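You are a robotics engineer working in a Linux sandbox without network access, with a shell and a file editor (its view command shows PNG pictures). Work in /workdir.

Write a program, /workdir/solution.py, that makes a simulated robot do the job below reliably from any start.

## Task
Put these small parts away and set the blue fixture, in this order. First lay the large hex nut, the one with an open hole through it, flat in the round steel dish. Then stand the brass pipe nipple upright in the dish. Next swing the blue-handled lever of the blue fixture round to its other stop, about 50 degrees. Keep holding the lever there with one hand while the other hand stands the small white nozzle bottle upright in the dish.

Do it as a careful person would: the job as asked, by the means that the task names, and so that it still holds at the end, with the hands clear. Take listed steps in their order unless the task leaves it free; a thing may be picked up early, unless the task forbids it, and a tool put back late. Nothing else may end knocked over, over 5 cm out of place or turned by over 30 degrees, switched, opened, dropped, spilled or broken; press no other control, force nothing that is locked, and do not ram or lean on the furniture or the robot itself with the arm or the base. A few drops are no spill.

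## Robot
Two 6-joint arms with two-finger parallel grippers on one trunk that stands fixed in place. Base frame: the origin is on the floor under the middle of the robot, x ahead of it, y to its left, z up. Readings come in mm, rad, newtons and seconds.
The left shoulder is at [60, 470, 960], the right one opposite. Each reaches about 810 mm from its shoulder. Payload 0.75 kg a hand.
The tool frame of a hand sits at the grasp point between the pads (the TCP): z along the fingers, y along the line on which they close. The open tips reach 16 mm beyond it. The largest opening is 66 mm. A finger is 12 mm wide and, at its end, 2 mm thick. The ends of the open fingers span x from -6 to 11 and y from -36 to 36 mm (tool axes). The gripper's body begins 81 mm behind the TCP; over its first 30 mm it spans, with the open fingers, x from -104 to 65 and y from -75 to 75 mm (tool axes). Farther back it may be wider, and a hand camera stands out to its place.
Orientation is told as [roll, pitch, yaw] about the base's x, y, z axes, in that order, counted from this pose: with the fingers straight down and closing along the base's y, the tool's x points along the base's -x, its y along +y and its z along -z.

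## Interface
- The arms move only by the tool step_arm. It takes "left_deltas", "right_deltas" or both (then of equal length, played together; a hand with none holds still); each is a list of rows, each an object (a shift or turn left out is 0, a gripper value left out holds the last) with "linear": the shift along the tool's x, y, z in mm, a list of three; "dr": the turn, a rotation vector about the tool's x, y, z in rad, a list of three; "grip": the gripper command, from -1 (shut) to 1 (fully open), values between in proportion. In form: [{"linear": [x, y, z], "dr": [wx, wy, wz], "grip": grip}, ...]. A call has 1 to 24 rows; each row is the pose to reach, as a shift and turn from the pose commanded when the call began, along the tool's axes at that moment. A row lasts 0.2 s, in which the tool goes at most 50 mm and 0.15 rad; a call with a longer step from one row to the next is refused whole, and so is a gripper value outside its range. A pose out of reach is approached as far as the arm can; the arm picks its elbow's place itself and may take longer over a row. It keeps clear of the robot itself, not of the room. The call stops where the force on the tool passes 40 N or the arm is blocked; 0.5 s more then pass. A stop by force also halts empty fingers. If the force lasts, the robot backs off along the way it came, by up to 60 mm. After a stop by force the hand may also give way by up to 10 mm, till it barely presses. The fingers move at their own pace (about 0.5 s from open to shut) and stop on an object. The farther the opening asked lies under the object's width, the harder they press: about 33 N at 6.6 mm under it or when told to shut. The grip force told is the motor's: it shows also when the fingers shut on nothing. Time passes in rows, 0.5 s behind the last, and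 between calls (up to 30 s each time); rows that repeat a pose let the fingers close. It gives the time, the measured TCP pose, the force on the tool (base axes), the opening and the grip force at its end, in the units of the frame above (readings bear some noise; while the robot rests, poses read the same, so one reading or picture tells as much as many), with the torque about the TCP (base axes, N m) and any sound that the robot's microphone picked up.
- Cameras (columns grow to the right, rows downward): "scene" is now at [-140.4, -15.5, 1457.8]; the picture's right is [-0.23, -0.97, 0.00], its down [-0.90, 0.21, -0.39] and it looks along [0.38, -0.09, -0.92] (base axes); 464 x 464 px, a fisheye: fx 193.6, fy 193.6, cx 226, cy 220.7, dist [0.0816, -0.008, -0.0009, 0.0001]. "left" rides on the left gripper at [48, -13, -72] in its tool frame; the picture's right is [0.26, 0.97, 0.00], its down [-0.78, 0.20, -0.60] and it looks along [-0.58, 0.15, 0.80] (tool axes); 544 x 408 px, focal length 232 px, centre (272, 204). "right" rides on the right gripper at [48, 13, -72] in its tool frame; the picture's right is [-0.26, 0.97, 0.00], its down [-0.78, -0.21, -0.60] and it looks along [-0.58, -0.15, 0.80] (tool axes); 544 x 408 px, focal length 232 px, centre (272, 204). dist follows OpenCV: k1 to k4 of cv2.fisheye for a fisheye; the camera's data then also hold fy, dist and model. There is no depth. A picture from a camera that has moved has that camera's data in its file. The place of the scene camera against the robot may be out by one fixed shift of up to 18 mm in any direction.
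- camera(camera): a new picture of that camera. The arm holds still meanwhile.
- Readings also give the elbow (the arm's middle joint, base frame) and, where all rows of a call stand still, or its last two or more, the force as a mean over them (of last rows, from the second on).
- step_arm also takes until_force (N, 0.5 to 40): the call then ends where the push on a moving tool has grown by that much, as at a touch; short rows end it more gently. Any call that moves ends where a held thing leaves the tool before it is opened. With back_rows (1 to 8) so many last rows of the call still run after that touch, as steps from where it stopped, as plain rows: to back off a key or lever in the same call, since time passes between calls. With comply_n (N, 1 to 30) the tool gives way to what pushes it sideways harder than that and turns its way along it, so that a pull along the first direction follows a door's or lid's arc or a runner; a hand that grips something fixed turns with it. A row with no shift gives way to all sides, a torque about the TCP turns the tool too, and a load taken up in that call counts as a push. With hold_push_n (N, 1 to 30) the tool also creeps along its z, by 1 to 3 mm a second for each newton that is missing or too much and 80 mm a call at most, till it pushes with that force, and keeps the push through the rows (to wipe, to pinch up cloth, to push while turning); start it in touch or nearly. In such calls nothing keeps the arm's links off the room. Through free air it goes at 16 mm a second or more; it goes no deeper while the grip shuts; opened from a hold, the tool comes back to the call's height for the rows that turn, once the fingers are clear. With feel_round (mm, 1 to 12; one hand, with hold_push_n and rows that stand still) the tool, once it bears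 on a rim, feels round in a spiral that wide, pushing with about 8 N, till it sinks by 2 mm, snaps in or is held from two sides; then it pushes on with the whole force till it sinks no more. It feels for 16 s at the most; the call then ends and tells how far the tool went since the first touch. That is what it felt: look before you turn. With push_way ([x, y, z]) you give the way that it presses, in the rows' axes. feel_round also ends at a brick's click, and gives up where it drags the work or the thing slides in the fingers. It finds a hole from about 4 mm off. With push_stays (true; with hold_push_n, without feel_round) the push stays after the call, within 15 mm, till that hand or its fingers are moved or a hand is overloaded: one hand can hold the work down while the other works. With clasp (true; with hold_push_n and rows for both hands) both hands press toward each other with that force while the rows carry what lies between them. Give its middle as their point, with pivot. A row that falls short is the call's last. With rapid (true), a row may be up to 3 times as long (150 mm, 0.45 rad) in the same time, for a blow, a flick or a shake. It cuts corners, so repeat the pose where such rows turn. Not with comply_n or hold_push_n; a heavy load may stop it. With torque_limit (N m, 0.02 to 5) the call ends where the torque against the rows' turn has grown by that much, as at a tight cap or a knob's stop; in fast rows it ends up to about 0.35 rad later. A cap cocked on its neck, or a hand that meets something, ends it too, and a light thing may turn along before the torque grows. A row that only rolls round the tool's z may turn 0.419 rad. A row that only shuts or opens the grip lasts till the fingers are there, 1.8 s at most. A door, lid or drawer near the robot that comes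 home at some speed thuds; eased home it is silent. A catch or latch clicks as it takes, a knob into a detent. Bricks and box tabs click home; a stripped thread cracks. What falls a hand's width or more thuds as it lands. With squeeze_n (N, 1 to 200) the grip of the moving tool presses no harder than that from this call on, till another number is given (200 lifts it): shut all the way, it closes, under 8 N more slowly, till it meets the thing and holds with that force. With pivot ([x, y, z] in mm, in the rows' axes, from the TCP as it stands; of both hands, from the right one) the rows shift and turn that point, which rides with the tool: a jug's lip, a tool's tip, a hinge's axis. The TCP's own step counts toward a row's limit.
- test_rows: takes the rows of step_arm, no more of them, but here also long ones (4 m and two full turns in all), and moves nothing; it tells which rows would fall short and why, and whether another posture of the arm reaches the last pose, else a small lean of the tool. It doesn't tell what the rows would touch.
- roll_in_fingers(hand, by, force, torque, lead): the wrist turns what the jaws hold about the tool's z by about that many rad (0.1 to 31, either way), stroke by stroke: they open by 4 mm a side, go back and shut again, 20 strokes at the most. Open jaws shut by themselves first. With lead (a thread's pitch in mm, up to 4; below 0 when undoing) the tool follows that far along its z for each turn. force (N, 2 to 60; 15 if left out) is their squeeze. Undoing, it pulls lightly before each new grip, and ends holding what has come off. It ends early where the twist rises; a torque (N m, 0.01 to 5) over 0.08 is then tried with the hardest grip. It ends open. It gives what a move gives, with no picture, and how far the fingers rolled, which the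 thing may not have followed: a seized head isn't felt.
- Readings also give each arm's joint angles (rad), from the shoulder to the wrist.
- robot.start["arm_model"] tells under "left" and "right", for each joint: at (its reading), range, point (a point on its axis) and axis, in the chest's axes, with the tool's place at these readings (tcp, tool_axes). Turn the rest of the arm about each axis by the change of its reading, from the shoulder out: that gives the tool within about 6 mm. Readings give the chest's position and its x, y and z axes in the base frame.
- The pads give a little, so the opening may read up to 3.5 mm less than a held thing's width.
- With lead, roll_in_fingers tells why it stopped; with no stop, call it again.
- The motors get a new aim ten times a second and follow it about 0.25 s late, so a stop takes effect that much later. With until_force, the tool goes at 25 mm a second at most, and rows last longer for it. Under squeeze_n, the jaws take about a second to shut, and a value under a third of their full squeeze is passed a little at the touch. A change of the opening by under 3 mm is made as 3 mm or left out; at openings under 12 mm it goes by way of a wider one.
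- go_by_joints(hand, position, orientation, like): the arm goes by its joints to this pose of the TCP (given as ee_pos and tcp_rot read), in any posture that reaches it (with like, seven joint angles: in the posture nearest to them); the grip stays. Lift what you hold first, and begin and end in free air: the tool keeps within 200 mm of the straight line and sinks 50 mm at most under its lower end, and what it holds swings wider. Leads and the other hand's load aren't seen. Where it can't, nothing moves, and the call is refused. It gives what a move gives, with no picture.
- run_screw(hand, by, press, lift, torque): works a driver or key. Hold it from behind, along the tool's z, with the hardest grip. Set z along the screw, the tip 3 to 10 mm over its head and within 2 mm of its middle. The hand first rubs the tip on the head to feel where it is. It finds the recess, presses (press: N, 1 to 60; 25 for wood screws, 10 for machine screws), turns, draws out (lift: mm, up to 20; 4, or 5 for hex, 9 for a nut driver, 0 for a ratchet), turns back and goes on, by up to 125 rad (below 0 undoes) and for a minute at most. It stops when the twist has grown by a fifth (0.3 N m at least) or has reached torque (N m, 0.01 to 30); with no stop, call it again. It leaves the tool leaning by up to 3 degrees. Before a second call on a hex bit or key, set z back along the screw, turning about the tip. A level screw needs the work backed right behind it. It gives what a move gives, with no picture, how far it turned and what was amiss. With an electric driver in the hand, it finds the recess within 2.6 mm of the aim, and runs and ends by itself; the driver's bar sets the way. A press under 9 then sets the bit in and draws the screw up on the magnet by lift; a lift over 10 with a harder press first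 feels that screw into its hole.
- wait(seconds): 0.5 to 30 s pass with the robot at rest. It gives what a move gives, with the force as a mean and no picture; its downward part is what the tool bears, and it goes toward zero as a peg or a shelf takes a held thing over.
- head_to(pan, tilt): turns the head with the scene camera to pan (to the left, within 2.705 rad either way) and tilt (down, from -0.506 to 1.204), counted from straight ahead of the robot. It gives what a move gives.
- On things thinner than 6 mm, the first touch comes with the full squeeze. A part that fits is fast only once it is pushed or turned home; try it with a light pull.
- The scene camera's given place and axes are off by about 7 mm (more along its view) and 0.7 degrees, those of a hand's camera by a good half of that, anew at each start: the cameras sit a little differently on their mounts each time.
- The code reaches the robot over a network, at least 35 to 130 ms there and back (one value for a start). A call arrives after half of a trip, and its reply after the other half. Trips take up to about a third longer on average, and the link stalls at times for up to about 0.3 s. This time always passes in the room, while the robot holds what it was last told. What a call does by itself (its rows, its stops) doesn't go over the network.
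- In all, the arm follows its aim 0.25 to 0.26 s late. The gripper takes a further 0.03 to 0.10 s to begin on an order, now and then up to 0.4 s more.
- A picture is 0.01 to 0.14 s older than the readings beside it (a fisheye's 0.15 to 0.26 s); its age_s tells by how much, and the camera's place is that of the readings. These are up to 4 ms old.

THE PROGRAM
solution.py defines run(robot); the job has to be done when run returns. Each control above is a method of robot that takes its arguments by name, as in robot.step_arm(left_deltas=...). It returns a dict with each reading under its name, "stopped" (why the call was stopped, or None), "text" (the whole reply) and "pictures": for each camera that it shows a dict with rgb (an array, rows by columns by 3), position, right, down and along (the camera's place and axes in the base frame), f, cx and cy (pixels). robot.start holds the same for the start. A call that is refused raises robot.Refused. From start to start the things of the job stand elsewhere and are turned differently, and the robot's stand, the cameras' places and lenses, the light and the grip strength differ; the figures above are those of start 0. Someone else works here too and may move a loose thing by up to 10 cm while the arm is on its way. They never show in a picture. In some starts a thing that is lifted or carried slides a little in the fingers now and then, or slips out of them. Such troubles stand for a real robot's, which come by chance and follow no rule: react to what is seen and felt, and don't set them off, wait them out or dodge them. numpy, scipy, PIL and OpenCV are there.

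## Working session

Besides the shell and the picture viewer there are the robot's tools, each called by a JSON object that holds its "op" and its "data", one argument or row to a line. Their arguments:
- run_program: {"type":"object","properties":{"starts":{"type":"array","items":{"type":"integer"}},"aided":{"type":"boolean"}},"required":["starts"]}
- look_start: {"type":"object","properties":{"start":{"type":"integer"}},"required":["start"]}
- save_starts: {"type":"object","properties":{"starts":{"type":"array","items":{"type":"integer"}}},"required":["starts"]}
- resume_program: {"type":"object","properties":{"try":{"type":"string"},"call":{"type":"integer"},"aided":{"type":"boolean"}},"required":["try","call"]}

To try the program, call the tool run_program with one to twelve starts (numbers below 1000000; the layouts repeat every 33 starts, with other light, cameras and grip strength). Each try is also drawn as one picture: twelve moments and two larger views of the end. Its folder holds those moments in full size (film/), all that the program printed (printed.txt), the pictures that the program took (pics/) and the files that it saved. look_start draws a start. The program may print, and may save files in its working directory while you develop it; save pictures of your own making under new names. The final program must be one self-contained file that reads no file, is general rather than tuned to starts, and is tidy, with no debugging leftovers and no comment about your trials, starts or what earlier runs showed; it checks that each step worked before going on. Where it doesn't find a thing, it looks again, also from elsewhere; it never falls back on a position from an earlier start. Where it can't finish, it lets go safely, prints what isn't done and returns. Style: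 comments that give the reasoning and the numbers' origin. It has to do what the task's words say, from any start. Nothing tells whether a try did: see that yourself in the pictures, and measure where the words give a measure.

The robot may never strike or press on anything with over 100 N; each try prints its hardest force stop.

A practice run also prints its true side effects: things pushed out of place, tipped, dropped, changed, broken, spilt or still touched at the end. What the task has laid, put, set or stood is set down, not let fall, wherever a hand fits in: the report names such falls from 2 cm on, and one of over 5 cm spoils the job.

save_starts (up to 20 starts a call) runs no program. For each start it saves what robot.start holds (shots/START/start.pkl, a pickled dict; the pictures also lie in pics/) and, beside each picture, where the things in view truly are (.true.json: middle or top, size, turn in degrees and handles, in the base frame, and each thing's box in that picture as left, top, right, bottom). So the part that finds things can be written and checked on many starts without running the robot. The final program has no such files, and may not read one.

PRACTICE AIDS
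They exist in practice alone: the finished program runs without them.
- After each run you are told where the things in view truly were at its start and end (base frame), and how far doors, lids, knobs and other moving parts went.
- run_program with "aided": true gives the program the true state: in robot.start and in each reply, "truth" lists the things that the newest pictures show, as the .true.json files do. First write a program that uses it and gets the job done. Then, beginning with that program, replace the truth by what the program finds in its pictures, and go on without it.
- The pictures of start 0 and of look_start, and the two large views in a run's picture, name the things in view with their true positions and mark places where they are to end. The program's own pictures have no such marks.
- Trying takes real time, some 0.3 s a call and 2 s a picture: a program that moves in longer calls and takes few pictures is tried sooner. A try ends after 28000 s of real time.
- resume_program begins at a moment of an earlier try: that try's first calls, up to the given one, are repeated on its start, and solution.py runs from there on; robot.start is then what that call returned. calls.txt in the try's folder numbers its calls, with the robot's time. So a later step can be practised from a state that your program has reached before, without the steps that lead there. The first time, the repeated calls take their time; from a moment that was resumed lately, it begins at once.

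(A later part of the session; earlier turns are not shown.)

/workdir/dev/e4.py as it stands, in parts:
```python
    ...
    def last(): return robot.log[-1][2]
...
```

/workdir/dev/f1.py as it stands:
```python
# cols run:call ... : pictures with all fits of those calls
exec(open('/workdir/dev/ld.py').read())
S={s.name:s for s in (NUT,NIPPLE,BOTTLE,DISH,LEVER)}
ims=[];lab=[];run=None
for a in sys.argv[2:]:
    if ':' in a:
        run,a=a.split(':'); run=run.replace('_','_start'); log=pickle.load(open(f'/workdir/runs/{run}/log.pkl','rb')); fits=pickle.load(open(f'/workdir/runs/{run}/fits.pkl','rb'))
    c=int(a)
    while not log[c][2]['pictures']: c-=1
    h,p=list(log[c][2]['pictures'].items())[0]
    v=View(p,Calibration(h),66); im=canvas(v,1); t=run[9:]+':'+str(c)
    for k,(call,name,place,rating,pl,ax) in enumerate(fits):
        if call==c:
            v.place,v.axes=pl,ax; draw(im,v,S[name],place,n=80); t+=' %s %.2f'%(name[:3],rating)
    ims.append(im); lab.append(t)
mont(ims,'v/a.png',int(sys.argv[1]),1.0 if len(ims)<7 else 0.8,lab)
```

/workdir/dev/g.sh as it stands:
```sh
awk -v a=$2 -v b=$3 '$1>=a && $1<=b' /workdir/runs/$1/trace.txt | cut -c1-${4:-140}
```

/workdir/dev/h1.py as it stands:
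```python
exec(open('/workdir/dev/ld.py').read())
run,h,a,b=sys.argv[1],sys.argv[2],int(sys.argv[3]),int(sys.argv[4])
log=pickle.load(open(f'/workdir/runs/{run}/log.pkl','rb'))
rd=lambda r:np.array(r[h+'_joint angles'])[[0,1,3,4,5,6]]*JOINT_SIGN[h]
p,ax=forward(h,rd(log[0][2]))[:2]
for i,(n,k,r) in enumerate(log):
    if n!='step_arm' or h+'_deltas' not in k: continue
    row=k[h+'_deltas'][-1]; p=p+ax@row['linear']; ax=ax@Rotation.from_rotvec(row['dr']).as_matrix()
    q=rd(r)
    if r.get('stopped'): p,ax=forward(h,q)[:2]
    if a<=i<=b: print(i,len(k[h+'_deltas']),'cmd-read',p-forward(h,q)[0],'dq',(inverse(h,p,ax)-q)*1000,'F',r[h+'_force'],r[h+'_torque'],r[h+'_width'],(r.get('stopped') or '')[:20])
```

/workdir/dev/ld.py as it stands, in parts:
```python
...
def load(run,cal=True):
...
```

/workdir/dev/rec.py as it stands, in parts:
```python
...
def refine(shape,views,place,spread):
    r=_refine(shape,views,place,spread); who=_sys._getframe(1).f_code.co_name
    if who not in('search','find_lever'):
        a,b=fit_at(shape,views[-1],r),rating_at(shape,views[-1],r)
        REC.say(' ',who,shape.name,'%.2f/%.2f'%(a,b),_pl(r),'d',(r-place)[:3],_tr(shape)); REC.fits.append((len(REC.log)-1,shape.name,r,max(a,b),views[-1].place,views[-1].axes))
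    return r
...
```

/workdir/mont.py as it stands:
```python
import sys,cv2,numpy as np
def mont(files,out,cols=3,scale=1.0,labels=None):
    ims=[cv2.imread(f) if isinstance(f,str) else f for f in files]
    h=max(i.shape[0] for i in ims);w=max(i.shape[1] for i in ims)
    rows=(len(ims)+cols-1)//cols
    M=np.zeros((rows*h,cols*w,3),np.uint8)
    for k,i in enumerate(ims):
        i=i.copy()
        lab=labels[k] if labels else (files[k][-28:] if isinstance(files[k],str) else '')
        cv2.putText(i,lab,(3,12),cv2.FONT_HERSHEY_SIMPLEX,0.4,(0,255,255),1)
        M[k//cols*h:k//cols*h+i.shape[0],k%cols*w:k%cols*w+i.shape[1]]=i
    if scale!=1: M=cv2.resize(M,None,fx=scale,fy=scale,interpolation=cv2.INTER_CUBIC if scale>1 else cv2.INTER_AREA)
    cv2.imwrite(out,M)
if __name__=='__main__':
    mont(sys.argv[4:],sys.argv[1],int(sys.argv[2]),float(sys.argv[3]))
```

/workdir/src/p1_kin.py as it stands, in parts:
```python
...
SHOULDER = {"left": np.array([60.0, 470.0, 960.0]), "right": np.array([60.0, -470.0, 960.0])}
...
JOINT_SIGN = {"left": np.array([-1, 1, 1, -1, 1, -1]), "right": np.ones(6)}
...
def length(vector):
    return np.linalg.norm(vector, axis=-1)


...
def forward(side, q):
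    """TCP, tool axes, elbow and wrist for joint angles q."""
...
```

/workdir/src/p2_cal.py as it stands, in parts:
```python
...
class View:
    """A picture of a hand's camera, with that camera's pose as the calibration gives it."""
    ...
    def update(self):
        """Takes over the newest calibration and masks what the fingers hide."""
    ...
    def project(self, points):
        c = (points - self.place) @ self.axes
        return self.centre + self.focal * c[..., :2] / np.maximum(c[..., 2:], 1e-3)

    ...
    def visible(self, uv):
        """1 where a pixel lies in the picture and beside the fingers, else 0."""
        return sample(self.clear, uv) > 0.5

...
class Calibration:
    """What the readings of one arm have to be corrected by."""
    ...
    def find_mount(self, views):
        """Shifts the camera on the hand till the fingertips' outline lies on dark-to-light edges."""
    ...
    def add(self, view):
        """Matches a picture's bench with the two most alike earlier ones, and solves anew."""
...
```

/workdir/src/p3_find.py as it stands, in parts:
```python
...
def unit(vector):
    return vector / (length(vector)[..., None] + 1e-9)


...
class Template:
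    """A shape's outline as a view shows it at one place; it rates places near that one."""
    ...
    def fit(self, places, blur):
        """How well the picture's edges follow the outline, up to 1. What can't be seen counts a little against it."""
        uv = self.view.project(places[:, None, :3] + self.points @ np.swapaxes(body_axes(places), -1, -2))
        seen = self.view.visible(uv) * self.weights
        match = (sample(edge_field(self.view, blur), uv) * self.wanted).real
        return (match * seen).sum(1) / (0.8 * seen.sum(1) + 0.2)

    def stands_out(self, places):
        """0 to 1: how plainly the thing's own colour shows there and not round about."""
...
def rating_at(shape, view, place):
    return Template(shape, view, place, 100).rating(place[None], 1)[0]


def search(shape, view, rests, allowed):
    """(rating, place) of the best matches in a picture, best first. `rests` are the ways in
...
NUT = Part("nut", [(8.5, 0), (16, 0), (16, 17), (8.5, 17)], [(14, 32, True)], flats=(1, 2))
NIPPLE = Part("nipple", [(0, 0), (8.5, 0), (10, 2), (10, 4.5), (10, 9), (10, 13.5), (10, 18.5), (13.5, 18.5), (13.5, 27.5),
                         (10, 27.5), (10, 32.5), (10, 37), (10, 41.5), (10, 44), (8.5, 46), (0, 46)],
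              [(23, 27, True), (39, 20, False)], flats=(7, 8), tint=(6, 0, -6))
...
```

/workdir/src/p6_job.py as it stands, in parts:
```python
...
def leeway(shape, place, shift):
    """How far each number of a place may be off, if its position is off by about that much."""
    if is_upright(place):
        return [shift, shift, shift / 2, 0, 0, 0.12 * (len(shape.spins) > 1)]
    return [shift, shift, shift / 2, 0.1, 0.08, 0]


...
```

```bash
cd /workdir && sh dev/g.sh 013_start31 56 66 150; python3 dev/h1.py 013_start31 left 58 67;  python3 dev/h1.py 013_start31 left 104 125; echo; sh dev/g.sh 013_start12 30 42 150; python3 dev/h1.py 013_start12 left 34 42
```

```text
56 t104 look_at [819.2 373.8 903.7] [727.3 386.8 981.8 | -7 44]
56 t104   match nipple upright 0.72 [822.6 373.6 903.8 | 0 0 25] true [819.0, 389.0, 903.0] y172.0 t0 
56 t104 GRASP nipple ('[816.6 374.2 927.2 | -5 57]', 20, 'cost 8.7', 'disp 12.6')
57 t109   move [724.5 382.7 986.6 | -5 57] err [-0.3 -2.6 -7.7] w 66.0
58 t110   grip left 51 -> 51.0 0.0
59 t110   track nipple 0.45/0.68 [823.8 373.5 904.1 | 0 0 22] d [ 1.2 -0.1  0.3] true [819.0, 389.0, 903.0] y172.0 t0 
60 t112   move [780.4 379.6 951.8 | -8 57] err [-0.2  1.   0.7] w 51.0
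61 t112   track nipple 0.45/0.67 [823.4 373.7 904.3 | 0 0 21] d [-0.4  0.2  0.2] true [819.0, 389.0, 903.0] y172.0 t0 
62 t115   move [817.5 374.6 927.7 | -9 57] err [-0.  -1.4 -2.7] w 51.0
63 t115   track nipple 0.40/0.60 [822.6 373.7 904.8 | 0 0 22] d [-0.8 -0.   0.6] true [819.0, 389.0, 903.0] y172.0 t0 
64 t116 STOP stopped in row 3 (left hand): the force on the tool passed its limit at 40 N (the readings are from after the stop); the commanded pose i
65 t118 STOP stopped in row 3 (left hand): the force on the tool passed its limit at 40 N (the readings are from after the stop); the commanded pose i
65 t118   settle left 13.7 [13.3 -0.8 -3.3] lead [0. 0. 0. 0. 0. 0.]
65 t118 SETBACK the hand did not get to the nipple
58 4 cmd-read [-1.  -1.4 26.4] dq [ -5.3 -39.4   3.9  41.3  -8.5 -27.8] F [21.1, -2.6, -2.4] [0.0, 0.18, 0.04] 51.0 
60 6 cmd-read [2.  1.1 3.2] dq [ -1.8   3.3 -12.8  33.9   2.5 -15.8] F [-30.3, 2.8, -1.0] [0.02, -0.35, 0.0] 51.0 
62 9 cmd-read [ 0.8 -1.1  5.1] dq [-4.2 -3.4 -4.5 20.8 -2.3 -6.1] F [-34.6, 4.8, -0.9] [-0.08, -0.33, -0.02] 51.0 
64 9 cmd-read [0. 0. 0.] dq [ 0.  0. -0.  0.  0.  0.] F [-34.8, 6.5, -1.0] [-0.08, -0.32, -0.07] 51.0 stopped in row 3 (le
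65 8 cmd-read [0. 0. 0.] dq [ 0. -0.  0. -0. -0.  0.] F [-34.6, 5.5, -0.5] [-0.1, -0.35, -0.02] 51.0 stopped in row 3 (le
66 1 cmd-read [-0.2  0.   0.3] dq [ 0. -2.  3. -0. -1.  0.] F [-34.4, 4.9, -0.2] [-0.11, -0.34, -0.05] 51.0 
67 4 cmd-read [-0.5  0.1 -0.6] dq [ 0. -2.  5. -0. -1.  0.] F [-30.9, 4.5, 0.2] [-0.09, -0.33, -0.04] 51.0 
105 9 cmd-read [ 0.2 -0.   1.1] dq [ -2.1  -5.3   9.9  14.2 -10.3 -16.6] F [-33.4, 4.6, 0.0] [-0.06, -0.37, -0.02] 51.0 
107 4 cmd-read [-0.9 -1.7  0.4] dq [-2.1 -3.3  2.9 -1.8  4.7 -2.6] F [18.3, -1.7, 5.9] [0.02, 0.5, 0.02] 19.0 
108 4 cmd-read [0. 0. 0.] dq [ 0.  0.  0. -0.  0.  0.] F [-36.4, 5.0, -2.2] [-0.16, -0.32, 0.01] 19.0 stopped in row 4 (le
109 1 cmd-read [-0. -0.  2.] dq [ 0. -4.  3. -0. -2.  0.] F [-35.1, 5.2, -2.0] [-0.13, -0.38, -0.03] 19.0 
110 9 cmd-read [-0.1 -0.1 30.4] dq [  0.6 -43.7   3.1  -7.4  -3.3  16.1] F [33.5, -4.7, -2.1] [0.12, 0.43, -0.06] 19.0 
111 24 cmd-read [ 0.8 -3.   0.3] dq [ -0.2   7.7 -18.6 -12.1   4.4   7.3] F [-8.9, 13.8, -2.0] [-0.13, -0.03, -0.37] 19.0 
112 8 cmd-read [-0.1 -2.9  0.3] dq [ -0.4   6.2 -16.5  -7.5   4.1   5.5] F [-5.0, 16.5, -2.5] [-0.21, -0.02, -0.36] 19.0 
114 7 cmd-read [-1.2 -0.3 -2.4] dq [-1.9  0.3  4.8 -4.5 -6.7 10.5] F [0.2, -3.6, 4.8] [0.24, 0.06, 0.32] 19.0 
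116 4 cmd-read [-0.4  1.3  8.9] dq [  5.7 -34.    5.  -16.7  -9.5  10.9] F [5.1, -16.1, -2.1] [0.34, -0.12, 0.17] 19.0 
117 1 cmd-read [-0.9  0.5  5.2] dq [  3.7 -23.8   3.6 -16.5  -9.5   6.8] F [5.1, -16.2, 0.9] [0.33, 0.11, 0.3] 19.0 
118 1 cmd-read [-0.2 -0.3  4.7] dq [  2.7 -15.1  -3.  -10.7  -2.5  16.9] F [-0.2, -0.3, -1.5] [-0.08, 0.11, 0.01] 19.0 
119 4 cmd-read [-0.  -0.6  4.5] dq [  2.7 -15.1  -3.  -10.7  -4.5  14.9] F [-1.4, 5.9, -2.0] [-0.31, 0.09, -0.22] 34.0 
120 7 cmd-read [-0.9 -2.7  0.6] dq [ -0.7   3.3 -15.5 -11.4   4.3  16.9] F [-4.6, 16.3, -0.4] [-0.28, -0.06, -0.33] 34.0 
121 6 cmd-read [-0.9 -2.1  2.4] dq [  0.4  -3.  -13.4 -11.    0.9  13.9] F [-2.8, 13.6, -0.4] [-0.08, -0.11, -0.11] 34.0 
122 4 cmd-read [-0.4 -2.   2.8] dq [  0.4  -3.  -12.4  -7.    0.9  13.9] F [-1.7, 13.8, -1.1] [-0.13, -0.06, -0.19] 66.0 
123 23 cmd-read [ 2.7 -1.5  0.4] dq [  7.7  14.8 -19.8 -12.5  13.   11. ] F [-11.5, 8.9, -7.1] [-0.18, -0.37, -0.01] 66.0 

30 t55 look_at [700.  188.9 889.2] [634.2 221.6 993.9 | -23 34]
30 t55   match nut upright 0.61 [702.2 188.1 889.5 | 0 0 42] true [706.0, 205.0, 888.0] y-166.0 t0 
30 t55 GRASP nut ('[699.7 189.9 904.0 | -36 37]', 32, 'cost 7.9', 'disp 13.1')
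31 t58   move [646.0 229.3 991.6 | -36 37] err [1.1 0.8 0.2] w 66.1
32 t60   grip left 57 -> 57.0 0.0
33 t60   track nut 0.62/0.62 [702.9 187.8 889.1 | 0 0 42] d [ 0.8 -0.3 -0.4] true [706.0, 205.0, 888.0] y-166.0 t0 
34 t62   move [678.5 205.7 939.4 | -36 37] err [-1.1 -2.4 -2. ] w 57.0
35 t62   track nut 0.69/0.69 [703.2 187.6 889.1 | 0 0 43] d [ 0.3 -0.3 -0. ] true [706.0, 205.0, 888.0] y-166.0 t0 
36 t64   move [700.7 189.4 903.5 | -36 37] err [ 0.4  0.4 -0.7] w 57.0
37 t64   track nut 0.67/0.67 [702.9 187.5 889.3 | 0 0 43] d [-0.3 -0.1  0.2] true [706.0, 205.0, 888.0] y-166.0 t0 
37 t64   settle left 1.2 [0.3 0.8 0.9] lead [ -0.1 -33.7  18.3  -9.6 -18.    1.8]
38 t66   grip left 0 -> 32.5 30.6
39 t67 STOP stopped in row 4 (left hand): the force on the tool passed its limit at 40 N (the readings are from after the stop); the commanded pose is
39 t67 SETBACK the left arm was stopped
41 t70 STOP stopped in row 4 (left hand): the force on the tool passed its limit at 40 N (the readings are from after the stop); the commanded pose is
34 6 cmd-read [-0.3 -3.6  5.5] dq [  0.   -7.3   2.  -24.6  -6.8   7. ] F [-24.6, 9.4, -3.0] [0.07, -0.21, 0.01] 57.0 
36 9 cmd-read [-0.  -2.7  5.8] dq [ -3.1 -12.1  10.3  -3.6 -13.   -4.2] F [-34.5, 13.2, -3.3] [-0.19, -0.25, 0.03] 57.0 
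38 4 cmd-read [-0.7 -3.1  5.5] dq [ -3.1 -12.1  10.3  -7.6 -10.   -2.2] F [-1.1, 1.1, 4.2] [0.07, 0.41, -0.08] 32.5 
39 4 cmd-read [0. 0. 0.] dq [ 0.  0. -0.  0. -0.  0.] F [-5.8, 2.7, 2.4] [0.25, 0.32, -0.02] 32.5 stopped in row 4 (le
40 1 cmd-read [0. 0. 0.] dq [ 0.  0. -0.  0. -0.  0.] F [-6.9, 2.3, 1.1] [0.24, 0.36, 0.0] 32.5 
41 9 cmd-read [0. 0. 0.] dq [ 0.  0. -0. -0.  0.  0.] F [-30.7, 12.9, -3.5] [0.0, 0.1, -0.02] 32.5 stopped in row 4 (le
42 24 cmd-read [ 0.4  0.7 -1.9] dq [-0.2  8.1 -6.9 -1.3 11.2  4.2] F [-11.0, 9.7, -1.9] [-0.31, -0.04, -0.18] 32.5 
```

```bash
cd /workdir && sh dev/g.sh 013_start12 55 76 150; grep -E "match|look_at" runs/013_start12/trace.txt | awk '$1>76 && $1<200' | grep -vE "lying 0\.[0-2]|upright 0\.[0-2]" | cut -c1-130 | head -70
```

```text
55 t95   move [444.6 252.7 1027.5 | -29 11] err [-1.5 -0.4 -0.9] w 65.5
56 t95 look_at [467.1 240.  900.1] [443.1 252.3 1026.6 | -30 12]
56 t95   track dish 0.74/0.74 [468.4 241.8 901.5 | 0 0 0] d [1.4 1.8 1.4] true [473.0, 253.0, 901.0] y99.0 t0 
56 t95   track nut 0.63/0.63 [496.4 256.2 892.3 | 19 0 77] d [-1.6 -1.5 -1.2] true [499.0, 268.0, 892.0] y-112.0 t0 
57 t104   move [230.6 68.8 1030.3 | -67 11] err [ 3.8  0.6 -2.9] w 65.5
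58 t104 look_at [240.8  45.1 902.9] [234.4 69.4 1027.4 | -67 11]
58 t104   match nipple upright 0.32 [555.7 86.2 903.0 | 0 0 49] true [774.0, 453.0, 903.0] y-76.0 t0 
58 t104   match nipple lying 0.28 [433.4 -37.6 957.9 | 171 90 0] true [774.0, 453.0, 903.0] y-76.0 t0 
59 t113   move [515.6 117.2 1022.8 | -38 23] err [2.7 0.5 4.9] w 65.5
60 t113 look_at [555.7  86.2 903. ] [518.3 117.7 1027.7 | -38 23]
60 t113   match nipple upright 0.23 [536.4 90.9 902.6 | 0 0 29] true [774.0, 453.0, 903.0] y-76.0 t0 
60 t113   match nipple lying 0.27 [538.2 83.3 893.2 | 2 90 0] true [774.0, 453.0, 903.0] y-76.0 t0 
61 t126   move [693.2 385.7 992.7 | 32 46] err [1.1 1.7 0.1] w 65.5
62 t126 look_at [772.7 434.4 902.1] [694.3 387.4 992.8 | 32 46]
62 t126   match nipple upright 0.49 [774.4 434.3 904.4 | 0 0 16] true [774.0, 453.0, 903.0] y-76.0 t0 
62 t126 GRASP nipple ('[769.3 431.2 927.8 | 31 57]', 20, 'cost 14.8', 'disp 6.1')
63 t130   move [690.1 383.2 987.2 | 31 57] err [ 0.4 -3.9  2.8] w 65.5
64 t132   grip left 51 -> 51.4 0.0
65 t132   track nipple 0.31/0.46 [776.5 436.2 903.6 | 0 0 14] d [ 2.1  1.9 -0.8] true [774.0, 453.0, 903.0] y-76.0 t0 
66 t134   move [738.2 414.9 951.3 | 29 57] err [-0.9  0.3 -1.5] w 51.4
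67 t134   track nipple -0.00/-0.00 [776.4 435.9 903.9 | 0 0 17] d [-0.1 -0.3  0.3] true [708.0, 412.0, 903.0] y-78.0 t0 
67 t134 SETBACK the nipple is not where it was
69 t136   grip left 51 -> 51.4 0.1
71 t141   move [697.2 387.2 994.2 | 32 46] err [-0.7  1.  -0.2] w 51.4
72 t141 look_at [776.5 436.2 903.6] [696.4 388.2 993.9 | 32 46]
72 t141   match nipple upright 0.64 [710.5 397.4 901.6 | 0 0 13] true [708.0, 412.0, 903.0] y-78.0 t0 
73 t144   move [645.7 362.9 1008.9 | 28 34] err [-0.6 -0.6 -0.4] w 51.4
74 t144 look_at [710.5 397.4 901.6] [645.1 362.3 1008.4 | 28 35]
74 t144   match nipple upright 0.65 [708.6 395.5 903.0 | 0 0 11] true [708.0, 412.0, 903.0] y-78.0 t0 
74 t144 GRASP nipple ('[705.4 393.3 927.6 | 34 43]', 20, 'cost 0.0', 'disp 1.5')
75 t149   move [643.1 351.6 1008.1 | 34 43] err [ 1.3 -0.6  1.1] w 51.4
76 t150   grip left 51 -> 51.4 0.0
98 t184 look_at [471.7 241.5 900.7] [451.1 255.9 1027.8 | -28 11]
100 t187 look_at [468.9 209.2 908.3] [448.0 225.1 1035.3 | -32 11]
100 t187   match nipple upright 0.44 [471.8 208.4 903.9 | 0 0 39] true [475.0, 220.0, 907.0] y-173.0 t0 
100 t187   match nipple lying 0.37 [559.6 81.9 893.7 | 11 90 0] true [475.0, 220.0, 907.0] y-173.0 t0 
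102 t196 look_at [393.  257.6 908.3] [371.2 269.7 1037.7 | -33 12]
102 t196   match nipple lying 0.34 [490.1 202.6 893.6 | 83 90 0] true [475.0, 220.0, 907.0] y-173.0 t0 
104 t205 look_at [464.9 119.3 908.3] [445.7 138.2 1032.0 | -41 11]
104 t205   match nipple upright 0.60 [471.8 209.1 903.3 | 0 0 38] true [475.0, 220.0, 907.0] y-173.0 t0 
106 t210 look_at [548.7 250.8 908.3] [526.7 261.1 1036.2 | -24 11]
108 t227 look_at [240.8  45.1 902.9] [230.7 71.0 1026.7 | -67 11]
108 t227   match nipple upright 0.36 [555.3 85.7 903.1 | 0 0 32] true [475.0, 220.0, 907.0] y-173.0 t0 
108 t227   match nipple lying 0.36 [238.1 -103.6 893.9 | 110 90 0] true [475.0, 220.0, 907.0] y-173.0 t0 
110 t237 look_at [ 238.1 -103.6  893.9] [231.8 -66.3 1014.2 | -73 17]
110 t237   match nipple upright 0.36 [440.1 -106.5 903.9 | 0 0 35] true [475.0, 220.0, 907.0] y-173.0 t0 
112 t249 look_at [ 440.1 -106.5  903.9] [401.2 -46.2 1014.7 | -56 35]
112 t249   match nipple lying 0.31 [329.0 -203.5 978.4 | 80 90 0] true [475.0, 220.0, 907.0] y-173.0 t0 
114 t263 look_at [ 329.  -203.5  978.4] [291.9 -115.8 1067.0 | -69 46]
114 t263   match nipple upright 0.52 [525.2 -162.1 902.7 | 0 0 10] true [475.0, 220.0, 907.0] y-173.0 t0 
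116 t268 look_at [ 525.2 -162.1  902.7] [522.7 -24.6 991.3 | -89 57]
119 t285 look_at [772.7 434.4 902.1] [690.9 384.4 995.6 | 31 45]
121 t295 look_at [519.   96.7 902.5] [486.4 117.8 1026.0 | -40 17]
121 t295   match nipple upright 0.38 [421.7 -26.6 967.9 | 0 0 -2] true [475.0, 220.0, 907.0] y-173.0 t0 
121 t295   match nipple lying 0.31 [425.5 -40.8 959.0 | 81 90 0] true [475.0, 220.0, 907.0] y-173.0 t0 
123 t306 look_at [421.7 -26.6 967.9] [386.5 23.3 1083.4 | -54 29]
123 t306   match nipple upright 0.40 [330.3 -197.5 989.5 | 0 0 20] true [475.0, 220.0, 907.0] y-173.0 t0 
125 t319 look_at [250.2 -18.3 903.3] [242.1 8.2 1027.6 | -68 11]
125 t319   match nipple lying 0.40 [243.2 -143.6 894.6 | 95 90 0] true [475.0, 220.0, 907.0] y-173.0 t0 
127 t328 look_at [ 243.2 -143.6  894.6] [228.9 -96.2 1011.0 | -74 23]
127 t328   match nipple upright 0.37 [549.9 -117.7 902.7 | 0 0 13] true [475.0, 220.0, 907.0] y-173.0 t0 
127 t328   match nipple lying 0.38 [428.3 -75.0 959.1 | 76 90 0] true [475.0, 220.0, 907.0] y-173.0 t0 
129 t338 look_at [ 347.  -170.   965.2] [313.4 -90.2 1063.3 | -65 40]
129 t338   match nipple upright 0.36 [428.3 -40.0 987.1 | 0 0 -12] true [475.0, 220.0, 907.0] y-173.0 t0 
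129 t338   match nipple lying 0.34 [440.0 -90.0 958.3 | 163 90 0] true [475.0, 220.0, 907.0] y-173.0 t0 
131 t350 look_at [ 386.2 -153.1  945.2] [350.1 -79.1 1045.1 | -62 40]
131 t350   match nipple upright 0.41 [325.7 -202.0 987.7 | 0 0 3] true [475.0, 220.0, 907.0] y-173.0 t0 
131 t350   match nipple lying 0.30 [428.6 -54.1 893.3 | 146 90 0] true [475.0, 220.0, 907.0] y-173.0 t0 
133 t362 look_at [330.  -50.  880.2] [309.4 -16.5 1003.4 | -63 17]
133 t362   match nipple upright 0.36 [429.6 -72.6 968.1 | 0 0 16] true [475.0, 220.0, 907.0] y-173.0 t0 
133 t362   match nipple lying 0.38 [418.7 -59.7 979.1 | 59 90 0] true [475.0, 220.0, 907.0] y-173.0 t0 
135 t373 look_at [330.  100.  880.2] [313.4 121.7 1010.9 | -54 12]
135 t373   match nipple upright 0.49 [474.5 210.2 903.8 | 0 0 -18] true [475.0, 220.0, 907.0] y-173.0 t0 
137 t378 look_at [330.  250.  880.2] [308.1 264.8 1010.5 | -39 12]
137 t378   match nipple upright 0.32 [504.9 104.9 902.9 | 0 0 7] true [475.0, 220.0, 907.0] y-173.0 t0 
139 t387 look_at [330.  400.  880.2] [303.3 404.8 1009.5 | -14 12]
141 t397 look_at [330.  550.  880.2] [297.9 528.2 998.1 | 34 16]
143 t404 look_at [480.  550.  880.2] [436.6 525.3 1000.3 | 28 23]
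145 t413 look_at [480.  400.  880.2] [455.3 401.9 1009.1 | -10 11]
145 t413   match nipple upright 0.30 [475.0 209.4 902.2 | 0 0 15] true [475.0, 220.0, 907.0] y-173.0 t0 
145 t413   match nipple lying 0.44 [474.8 202.4 893.8 | 121 90 0] true [475.0, 220.0, 907.0] y-173.0 t0 
147 t422 look_at [480.  250.  880.2] [457.3 263.8 1008.5 | -28 11]
147 t422   match nipple upright 0.41 [471.2 207.9 904.8 | 0 0 40] true [475.0, 220.0, 907.0] y-173.0 t0 
149 t432 look_at [480.  -50.  880.2] [443.9 -1.5 990.9 | -51 29]
149 t432   match nipple upright 0.35 [405.9 -39.4 967.8 | 0 0 6] true [475.0, 220.0, 907.0] y-173.0 t0 
149 t432   match nipple lying 0.30 [464.7 -50.6 957.9 | 128 90 0] true [475.0, 220.0, 907.0] y-173.0 t0 
151 t443 look_at [630.  -50.  880.2] [564.1 14.0 971.8 | -42 46]
153 t451 look_at [630.  100.  880.2] [574.8 132.8 999.0 | -34 29]
155 t460 look_at [630.  250.  880.2] [593.8 264.4 1002.9 | -21 17]
157 t469 look_at [630.  400.  880.2] [568.9 389.0 994.1 | 10 29]
159 t478 look_at [630.  550.  880.2] [515.2 494.2 983.1 | 26 52]
161 t486 look_at [760.  550.  880.2] [673.1 409.0 979.9 | 58 56]
163 t494 look_at [760.  400.  880.2] [687.8 361.0 979.3 | 29 40]
165 t503 look_at [760.  250.  880.2] [678.5 276.0 982.0 | -18 40]
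167 t511 look_at [760.  100.  880.2] [678.7 141.6 971.5 | -28 46]
169 t519 look_at [760.  -50.  880.2] [652.5 29.9 971.4 | -37 58]
173 t530 look_at [468.9 209.2 908.3] [443.9 223.5 1040.6 | -33 13]
173 t530   match nipple upright 0.50 [472.0 207.7 903.4 | 0 0 35] true [475.0, 220.0, 907.0] y-173.0 t0 
```

```bash
cd /workdir && cat > dev/h2.py <<'E'
exec(open('/workdir/dev/ld.py').read())
def jac(h,q):
    p,A=forward(h,q)[:2]; J=np.zeros((6,6))
    for j in range(6):
        d=np.zeros(6); d[j]=1e-5; p2,A2=forward(h,q+d)[:2]
        J[:3,j]=(p2-p)/1e-5/1000; J[3:,j]=Rotation.from_matrix(A2@A.T).as_rotvec()/1e-5
    return J
rows=[]
for run in sorted(glob.glob('/workdir/runs/01[23]_*')):
    log=pickle.load(open(run+'/log.pkl','rb')); h='left'
    rd=lambda r:np.array(r[h+'_joint angles'])[[0,1,3,4,5,6]]*JOINT_SIGN[h]
    q0=rd(log[0][2])
    for i,(n,k,r) in enumerate(log):
        if n!='step_arm' or h+'_deltas' not in k: continue
        q=rd(r); w=forward(h,q)[3]; reach=length(w-SHOULDER[h]); tau=jac(h,q).T@np.r_[r[h+'_force'],r[h+'_torque']]
        rows.append((reach,length(np.array(r[h+'_force'])),*tau,bool(r['stopped']),length(forward(h,q0)[3]-SHOULDER[h])))
        if reach>578 and ('013_start12' in run or '013_start31' in run or '013_start17' in run) and length(np.array(r[h+'_force']))>28: print(run[-2:],i,'%.0f<-%.0f F %.0f'%(reach,rows[-1][-1],rows[-1][1]),tau,'STOP' if r['stopped'] else '')
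        q0=q
R=np.array(rows)
for a in (300,400,500,540,560,570,575,580,585,590,595,600):
    m=(R[:,0]>=a)&(R[:,0]<a+(100 if a<500 else 40 if a==500 else 20 if a==540 else 10 if a==560 else 5))
    if m.any(): print(a,m.sum(),'Fmax %.0f'%np.percentile(R[m,1],98),'tau95',np.percentile(np.abs(R[m,2:8]),90,axis=0),'stops',R[m,8].sum())
E
python3 dev/h2.py | tail -50
```

```text
12 36 591<-573 F 37 [-0.8  4.3  7.6  0.   6.1 -0. ] 
12 41 585<-589 F 33 [ 0.2  4.3  7.8  0.3  6.  -0. ] STOP
12 115 580<-546 F 31 [-4.   1.1  5.2  0.7  5.5  0.1] 
12 160 579<-347 F 32 [ 5.9  1.1  5.  -0.8  6.   0. ] 
12 168 581<-578 F 32 [0.7 1.3 5.3 0.1 3.9 0.1] 
12 226 585<-556 F 35 [-0.6  2.5  6.4 -0.2  4.7  0. ] 
12 228 585<-585 F 36 [ 0.3  3.4  7.  -0.1  5.   0. ] 
12 230 581<-586 F 39 [-0.3  0.2 -5.6  0.1 -4.7  0. ] 
17 47 590<-569 F 32 [-0.4  2.5  5.7  0.1  4.7 -0. ] 
17 49 591<-590 F 28 [-0.4  2.2  5.1  0.1  4.3 -0. ] 
17 50 589<-591 F 36 [ 1.6  0.4 -4.9  0.  -5.5 -0.1] 
17 80 582<-590 F 35 [-0.2  1.9 -3.5 -0.  -3.2 -0.1] 
31 62 601<-567 F 35 [ 0.5  1.7  4.1  0.   3.7 -0. ] 
31 64 596<-601 F 35 [1.7 1.7 4.6 0.2 3.8 0. ] STOP
31 65 591<-596 F 35 [ 1.   1.6  5.   0.1  3.7 -0. ] STOP
31 66 591<-591 F 35 [ 0.5  1.4  4.8 -0.   3.6 -0. ] 
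31 67 591<-591 F 31 [ 0.6  0.9  4.1  0.   3.2 -0. ] 
31 76 600<-566 F 34 [ 0.9  1.4  3.9  0.1  3.6 -0. ] 
31 78 595<-600 F 36 [0.1 2.3 5.1 0.  4.  0. ] STOP
31 79 590<-595 F 35 [ 1.4  2.4  5.6  0.1  3.9 -0. ] STOP
31 80 590<-590 F 35 [ 0.3  1.3  4.9 -0.   3.6 -0. ] 
31 81 590<-590 F 30 [ 0.8  1.4  4.4  0.   3.2 -0. ] 
31 90 603<-569 F 33 [-0.9  1.6  3.5 -0.1  3.5  0. ] 
31 92 598<-603 F 35 [-0.9  1.7  4.4  0.1  3.8  0.1] STOP
31 93 593<-598 F 36 [-2.   2.   5.2 -0.1  4.   0.1] STOP
31 94 589<-593 F 35 [-1.1  1.4  5.1 -0.   3.7  0. ] STOP
31 95 589<-589 F 34 [-0.3  0.9  4.5  0.1  3.4  0.1] 
31 96 589<-589 F 30 [-0.8  1.2  4.3 -0.   3.2  0. ] 
31 105 601<-566 F 34 [ 0.4  0.9  3.4  0.1  3.4 -0. ] 
31 108 598<-601 F 37 [ 0.5  2.2  4.9 -0.1  4.1 -0.1] STOP
31 109 598<-598 F 36 [ 0.8  2.1  4.7  0.   3.8 -0.1] 
300 237 Fmax 17 tau95 [1.2 3.2 4.3 0.8 2.5 0.1] stops 0.0
400 293 Fmax 20 tau95 [1.4 3.7 5.2 0.8 3.2 0.1] stops 0.0
500 115 Fmax 26 tau95 [1.7 3.5 5.7 0.5 3.8 0.1] stops 0.0
540 111 Fmax 30 tau95 [1.2 3.  6.7 0.3 4.7 0.1] stops 0.0
560 93 Fmax 33 tau95 [1.4 3.9 6.8 0.5 5.1 0.1] stops 0.0
570 39 Fmax 31 tau95 [1.9 3.6 7.2 0.3 5.4 0.1] stops 0.0
575 22 Fmax 32 tau95 [3.3 5.6 7.  0.6 5.3 0.1] stops 0.0
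580 11 Fmax 38 tau95 [0.7 3.2 6.7 0.2 4.8 0.1] stops 0.0
585 31 Fmax 36 tau95 [1.4 4.3 6.  0.1 5.5 0.1] stops 4.0
590 10 Fmax 37 tau95 [2.  4.4 5.9 0.2 5.2 0.1] stops 2.0
595 5 Fmax 37 tau95 [1.4 2.3 5.1 0.1 4.  0.1] stops 4.0
600 5 Fmax 35 tau95 [0.9 3.5 4.2 0.1 3.7 0. ] stops 0.0
```

```bash
cd /workdir && python3 dev/f1.py 3 013_12:62 98 100 104 114 123
```

```text
(no output)
```

View /workdir/v/a.png

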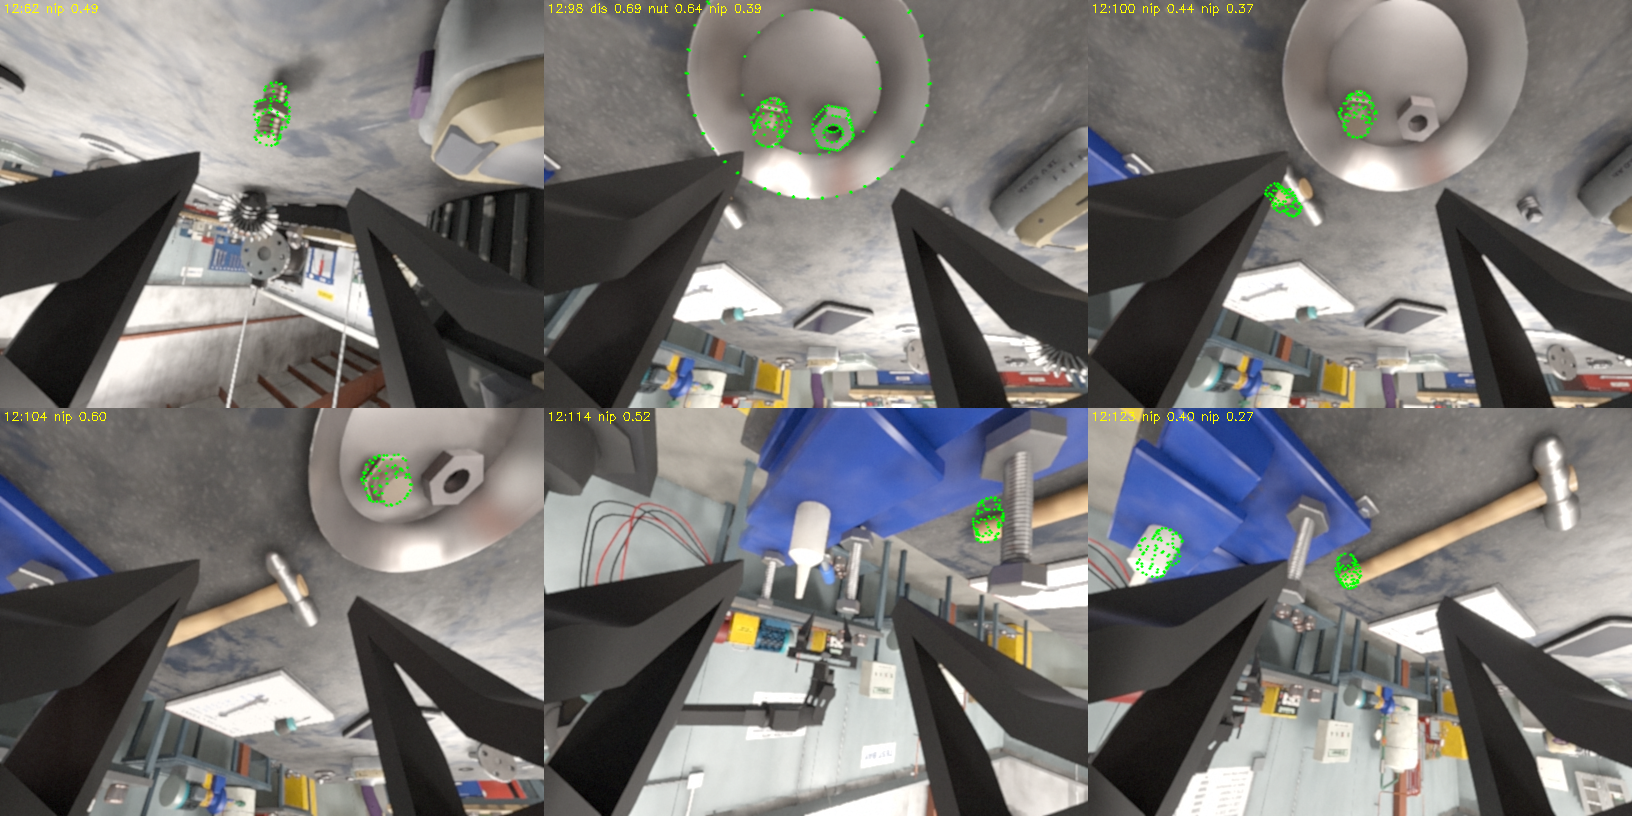

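```bash
cd /workdir && cat > dev/s1.py <<'E'
# dataset of true/false candidates with their views
exec(open('/workdir/dev/ld.py').read())
def views_of(run):
    log=pickle.load(open(f'/workdir/runs/{run}/log.pkl','rb'))
    C=Calibration('left'); V=[]; last=log[0][2]; T={}
    for i,(n,k,r) in enumerate(log):
        if 'left_width' in r: last=r
        for t in r.get('truth') or []: T[t['name'].split()[-1]]=t
        if n=='camera' and 'left' in r['pictures']:
            v=View(r['pictures']['left'],C,last['left_width']); v.call=i; v.truth=dict(T); v.seen={t['name'].split()[-1] for t in r.get('truth') or []}; V.append(v)
    C.find_mount(V[:5])
    for v in V[:7]: C.add(v)
    for v in V: v.update()
    return C,V
if __name__=='__main__' and len(sys.argv)>1:
  for run in sys.argv[1:]:
    C,V=views_of(run); out=[]
    cand=[v for v in V[5:] if v.opening>50]
    if run!='013_start12': cand=cand[::2]
    for v in cand:
        for sh in (NIPPLE,NUT):
            for rests in (sh.upright,sh.lying)[:2 if sh is NIPPLE else 1]:
                for r,p in search(sh,v,rests(C.level),lambda p:(length(p-v.place)<330)&(p[:,0]<870)&(p[:,0]>270))[:3]:
                    t=v.truth.get(sh.name); d=length(p[:2]-t['centre'][:2]) if t else 999
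                    out.append((v.call,sh.name,rests.__name__,r,p,d))
        v.fields={}
    pickle.dump(out,open(f'/workdir/dev/cand_{run}.pkl','wb')); print(run,len(out),flush=True)
E
export OMP_NUM_THREADS=1 OPENBLAS_NUM_THREADS=1
(python3 dev/s1.py 013_start12 013_start15 013_start16 013_start17 012_start2 &  python3 dev/s1.py 013_start18 013_start25 013_start28 013_start31 012_start4 012_start6 012_start8 012_start13 012_start14 011_start1 011_start3 011_start5; wait) 2>&1 | tail -20
```

```text
013_start18 81
013_start25 90
013_start28 72
013_start31 126
012_start4 72
012_start6 99
013_start12 558
012_start8 72
013_start15 72
012_start13 72
013_start16 72
012_start14 72
013_start17 126
011_start1 108
012_start2 72
011_start3 90
011_start5 108
```

```bash
cd /workdir && cat > dev/s2.py <<'E'
import sys; args=sys.argv[1:]; sys.argv=sys.argv[:1]
exec(open('/workdir/dev/s1.py').read())
S={'nipple':NIPPLE,'nut':NUT}; rows=[]
for f in sorted(glob.glob('/workdir/dev/cand_*.pkl'))[int(args[0])::2]:
    run=f[18:-4]; C,V=views_of(run); by={v.call:v for v in V}; out=pickle.load(open(f,'rb')); done=set()
    for call,name,rest,r,p,d in out:
        if (call,name,rest,d<30) in done or r<0.2: continue
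        done.add((call,name,rest,d<30)); v=by[call]; sh=S[name]
        T=Template(sh,v,p,100); feats=[T.fit(p[None],1)[0],T.fit(p[None],2)[0],T.stands_out(p[None])[0],length(p[:3]-v.place)]
        # other views of the same spot, from another direction, with the things unmoved
        best=[]
        for w in V[2:]:
            a,b=unit(p[:3]-v.place),unit(p[:3]-w.place)
            same=all(length(np.array(v.truth[n]['centre'])-w.truth[n]['centre'])<3 for n in ('nut','nipple') if n in v.truth and n in w.truth)
            if w.opening>50 and same and a@b<np.cos(0.4) and length(p[:3]-w.place)<300 and (p[:3]-w.place)@w.axes[:,2]>50 and w.visible(w.project(p[:3]+np.array([[0,0,20],[0,0,-20],[15,0,0],[-15,0,0],[0,15,0],[0,-15,0]]))).all(): best.append((length(p[:3]-w.place),w))
        second=np.nan
        if best:
            w=min(best,key=lambda b:b[0])[1]; p2=refine(sh,[w],p,leeway(sh,p,4)); second=rating_at(sh,w,p2)
        rows.append((run,call,name,rest,d<30,r,*feats,second,p))
pickle.dump(rows,open(f'/workdir/dev/feat{args[0]}.pkl','wb'))
E
export OMP_NUM_THREADS=1 OPENBLAS_NUM_THREADS=1
(python3 dev/s2.py 0 & python3 dev/s2.py 1; wait); python3 - <<'E'
import pickle,numpy as np
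np.set_printoptions(precision=2,suppress=True,linewidth=200)
rows=pickle.load(open('/workdir/dev/feat0.pkl','rb'))+pickle.load(open('/workdir/dev/feat1.pkl','rb'))
for name in ('nipple','nut'):
  for rest in ('upright','lying'):
    for true in (True,False):
        R=np.array([r[5:11] for r in rows if r[2]==name and r[3]==rest and r[4]==true and r[9]<260],float)
        if len(R):
            print(name,rest,true,len(R))
            for k,n in enumerate(('rating','fit1','fit2','stands','dist','second')):
                if n!='dist': print('   ',n,np.nanpercentile(R[:,k],[0,5,25,50,75,95,100]),(~np.isnan(R[:,k])).sum())
for r in sorted([r for r in rows if not r[4]],key=lambda r:-r[5])[:14]: print(r[:4],np.array(r[5:11]),r[11][:2].round())
E
```

```text
nipple upright True 97
    rating [0.24 0.41 0.55 0.65 0.7  0.76 0.8 ] 97
    fit1 [0.16 0.29 0.39 0.45 0.47 0.51 0.53] 97
    fit2 [0.18 0.28 0.36 0.41 0.46 0.51 0.53] 97
    stands [0.69 0.79 0.98 1.   1.   1.   1.  ] 97
    second [0.37 0.37 0.46 0.58 0.61 0.67 0.7 ] 21
nipple upright False 12
    rating [0.2  0.21 0.21 0.21 0.24 0.29 0.34] 12
    fit1 [0.14 0.14 0.15 0.18 0.26 0.32 0.35] 12
    fit2 [0.13 0.14 0.16 0.19 0.3  0.33 0.34] 12
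    stands [0.   0.07 0.22 0.97 1.   1.   1.  ] 12
    second [0.03 0.04 0.09 0.1  0.15 0.18 0.18] 5
nipple lying True 64
    rating [0.2  0.21 0.24 0.26 0.28 0.34 0.42] 64
    fit1 [0.14 0.15 0.17 0.18 0.21 0.24 0.28] 64
    fit2 [0.11 0.13 0.15 0.19 0.21 0.24 0.32] 64
    stands [0.42 0.6  0.9  1.   1.   1.   1.  ] 64
    second [-0.03 -0.02  0.06  0.1   0.13  0.15  0.16] 12
nipple lying False 41
    rating [0.2  0.21 0.23 0.25 0.28 0.34 0.38] 41
    fit1 [0.13 0.14 0.17 0.19 0.23 0.27 0.28] 41
    fit2 [0.13 0.13 0.18 0.22 0.24 0.3  0.3 ] 41
    stands [0.37 0.41 0.68 0.95 1.   1.   1.  ] 41
    second [0.02 0.02 0.03 0.05 0.11 0.27 0.31] 12
nut upright True 83
    rating [0.42 0.48 0.61 0.67 0.73 0.82 0.88] 83
    fit1 [0.42 0.48 0.61 0.67 0.73 0.82 0.88] 83
    fit2 [0.36 0.43 0.57 0.64 0.73 0.82 0.89] 83
    stands [0. 0. 0. 0. 0. 0. 0.] 83
    second [0.54 0.61 0.65 0.65 0.7  0.78 0.83] 33
nut upright False 61
    rating [0.2  0.21 0.26 0.28 0.31 0.36 0.38] 61
    fit1 [0.2  0.21 0.26 0.28 0.31 0.36 0.38] 61
    fit2 [0.13 0.18 0.25 0.3  0.32 0.36 0.41] 61
    stands [0. 0. 0. 0. 0. 0. 0.] 61
    second [0.04 0.04 0.07 0.12 0.14 0.17 0.19] 9
('013_start12', 220, 'nipple', 'lying') [  0.42   0.28   0.26   1.   292.27   0.1 ] [461. -49.]
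('013_start16', 32, 'nipple', 'upright') [  0.42   0.28   0.29   1.   324.74    nan] [542. 147.]
('013_start12', 149, 'nut', 'upright') [  0.41   0.41   0.44   0.   274.85  -0.  ] [ 448. -182.]
('012_start8', 56, 'nut', 'upright') [  0.41   0.41   0.41   0.   304.47    nan] [671. 622.]
('011_start3', 103, 'nipple', 'lying') [  0.4    0.27   0.24   1.   291.41    nan] [455. -48.]
('011_start1', 32, 'nipple', 'lying') [  0.39   0.26   0.33   1.   316.39    nan] [700. 465.]
('013_start12', 180, 'nipple', 'lying') [  0.38   0.25   0.23   1.   214.01   0.04] [558.  99.]
('013_start12', 127, 'nipple', 'lying') [  0.38   0.25   0.19   1.   302.46   0.08] [450. -48.]
('011_start5', 70, 'nipple', 'lying') [  0.38   0.27   0.3    0.91 242.84    nan] [810. 427.]
('012_start13', 63, 'nut', 'upright') [  0.38   0.38   0.3    0.   170.08    nan] [821. 443.]
('012_start2', 12, 'nipple', 'lying') [  0.37   0.25   0.3    1.   304.58    nan] [580. 434.]
('013_start12', 100, 'nipple', 'lying') [  0.37   0.25   0.26   1.   309.     0.08] [560.  82.]
('011_start1', 112, 'nipple', 'lying') [  0.37   0.25   0.27   1.   298.72   0.07] [464. -45.]
('013_start15', 100, 'nut', 'upright') [  0.37   0.37   0.33   0.   163.81    nan] [737. 471.]
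```

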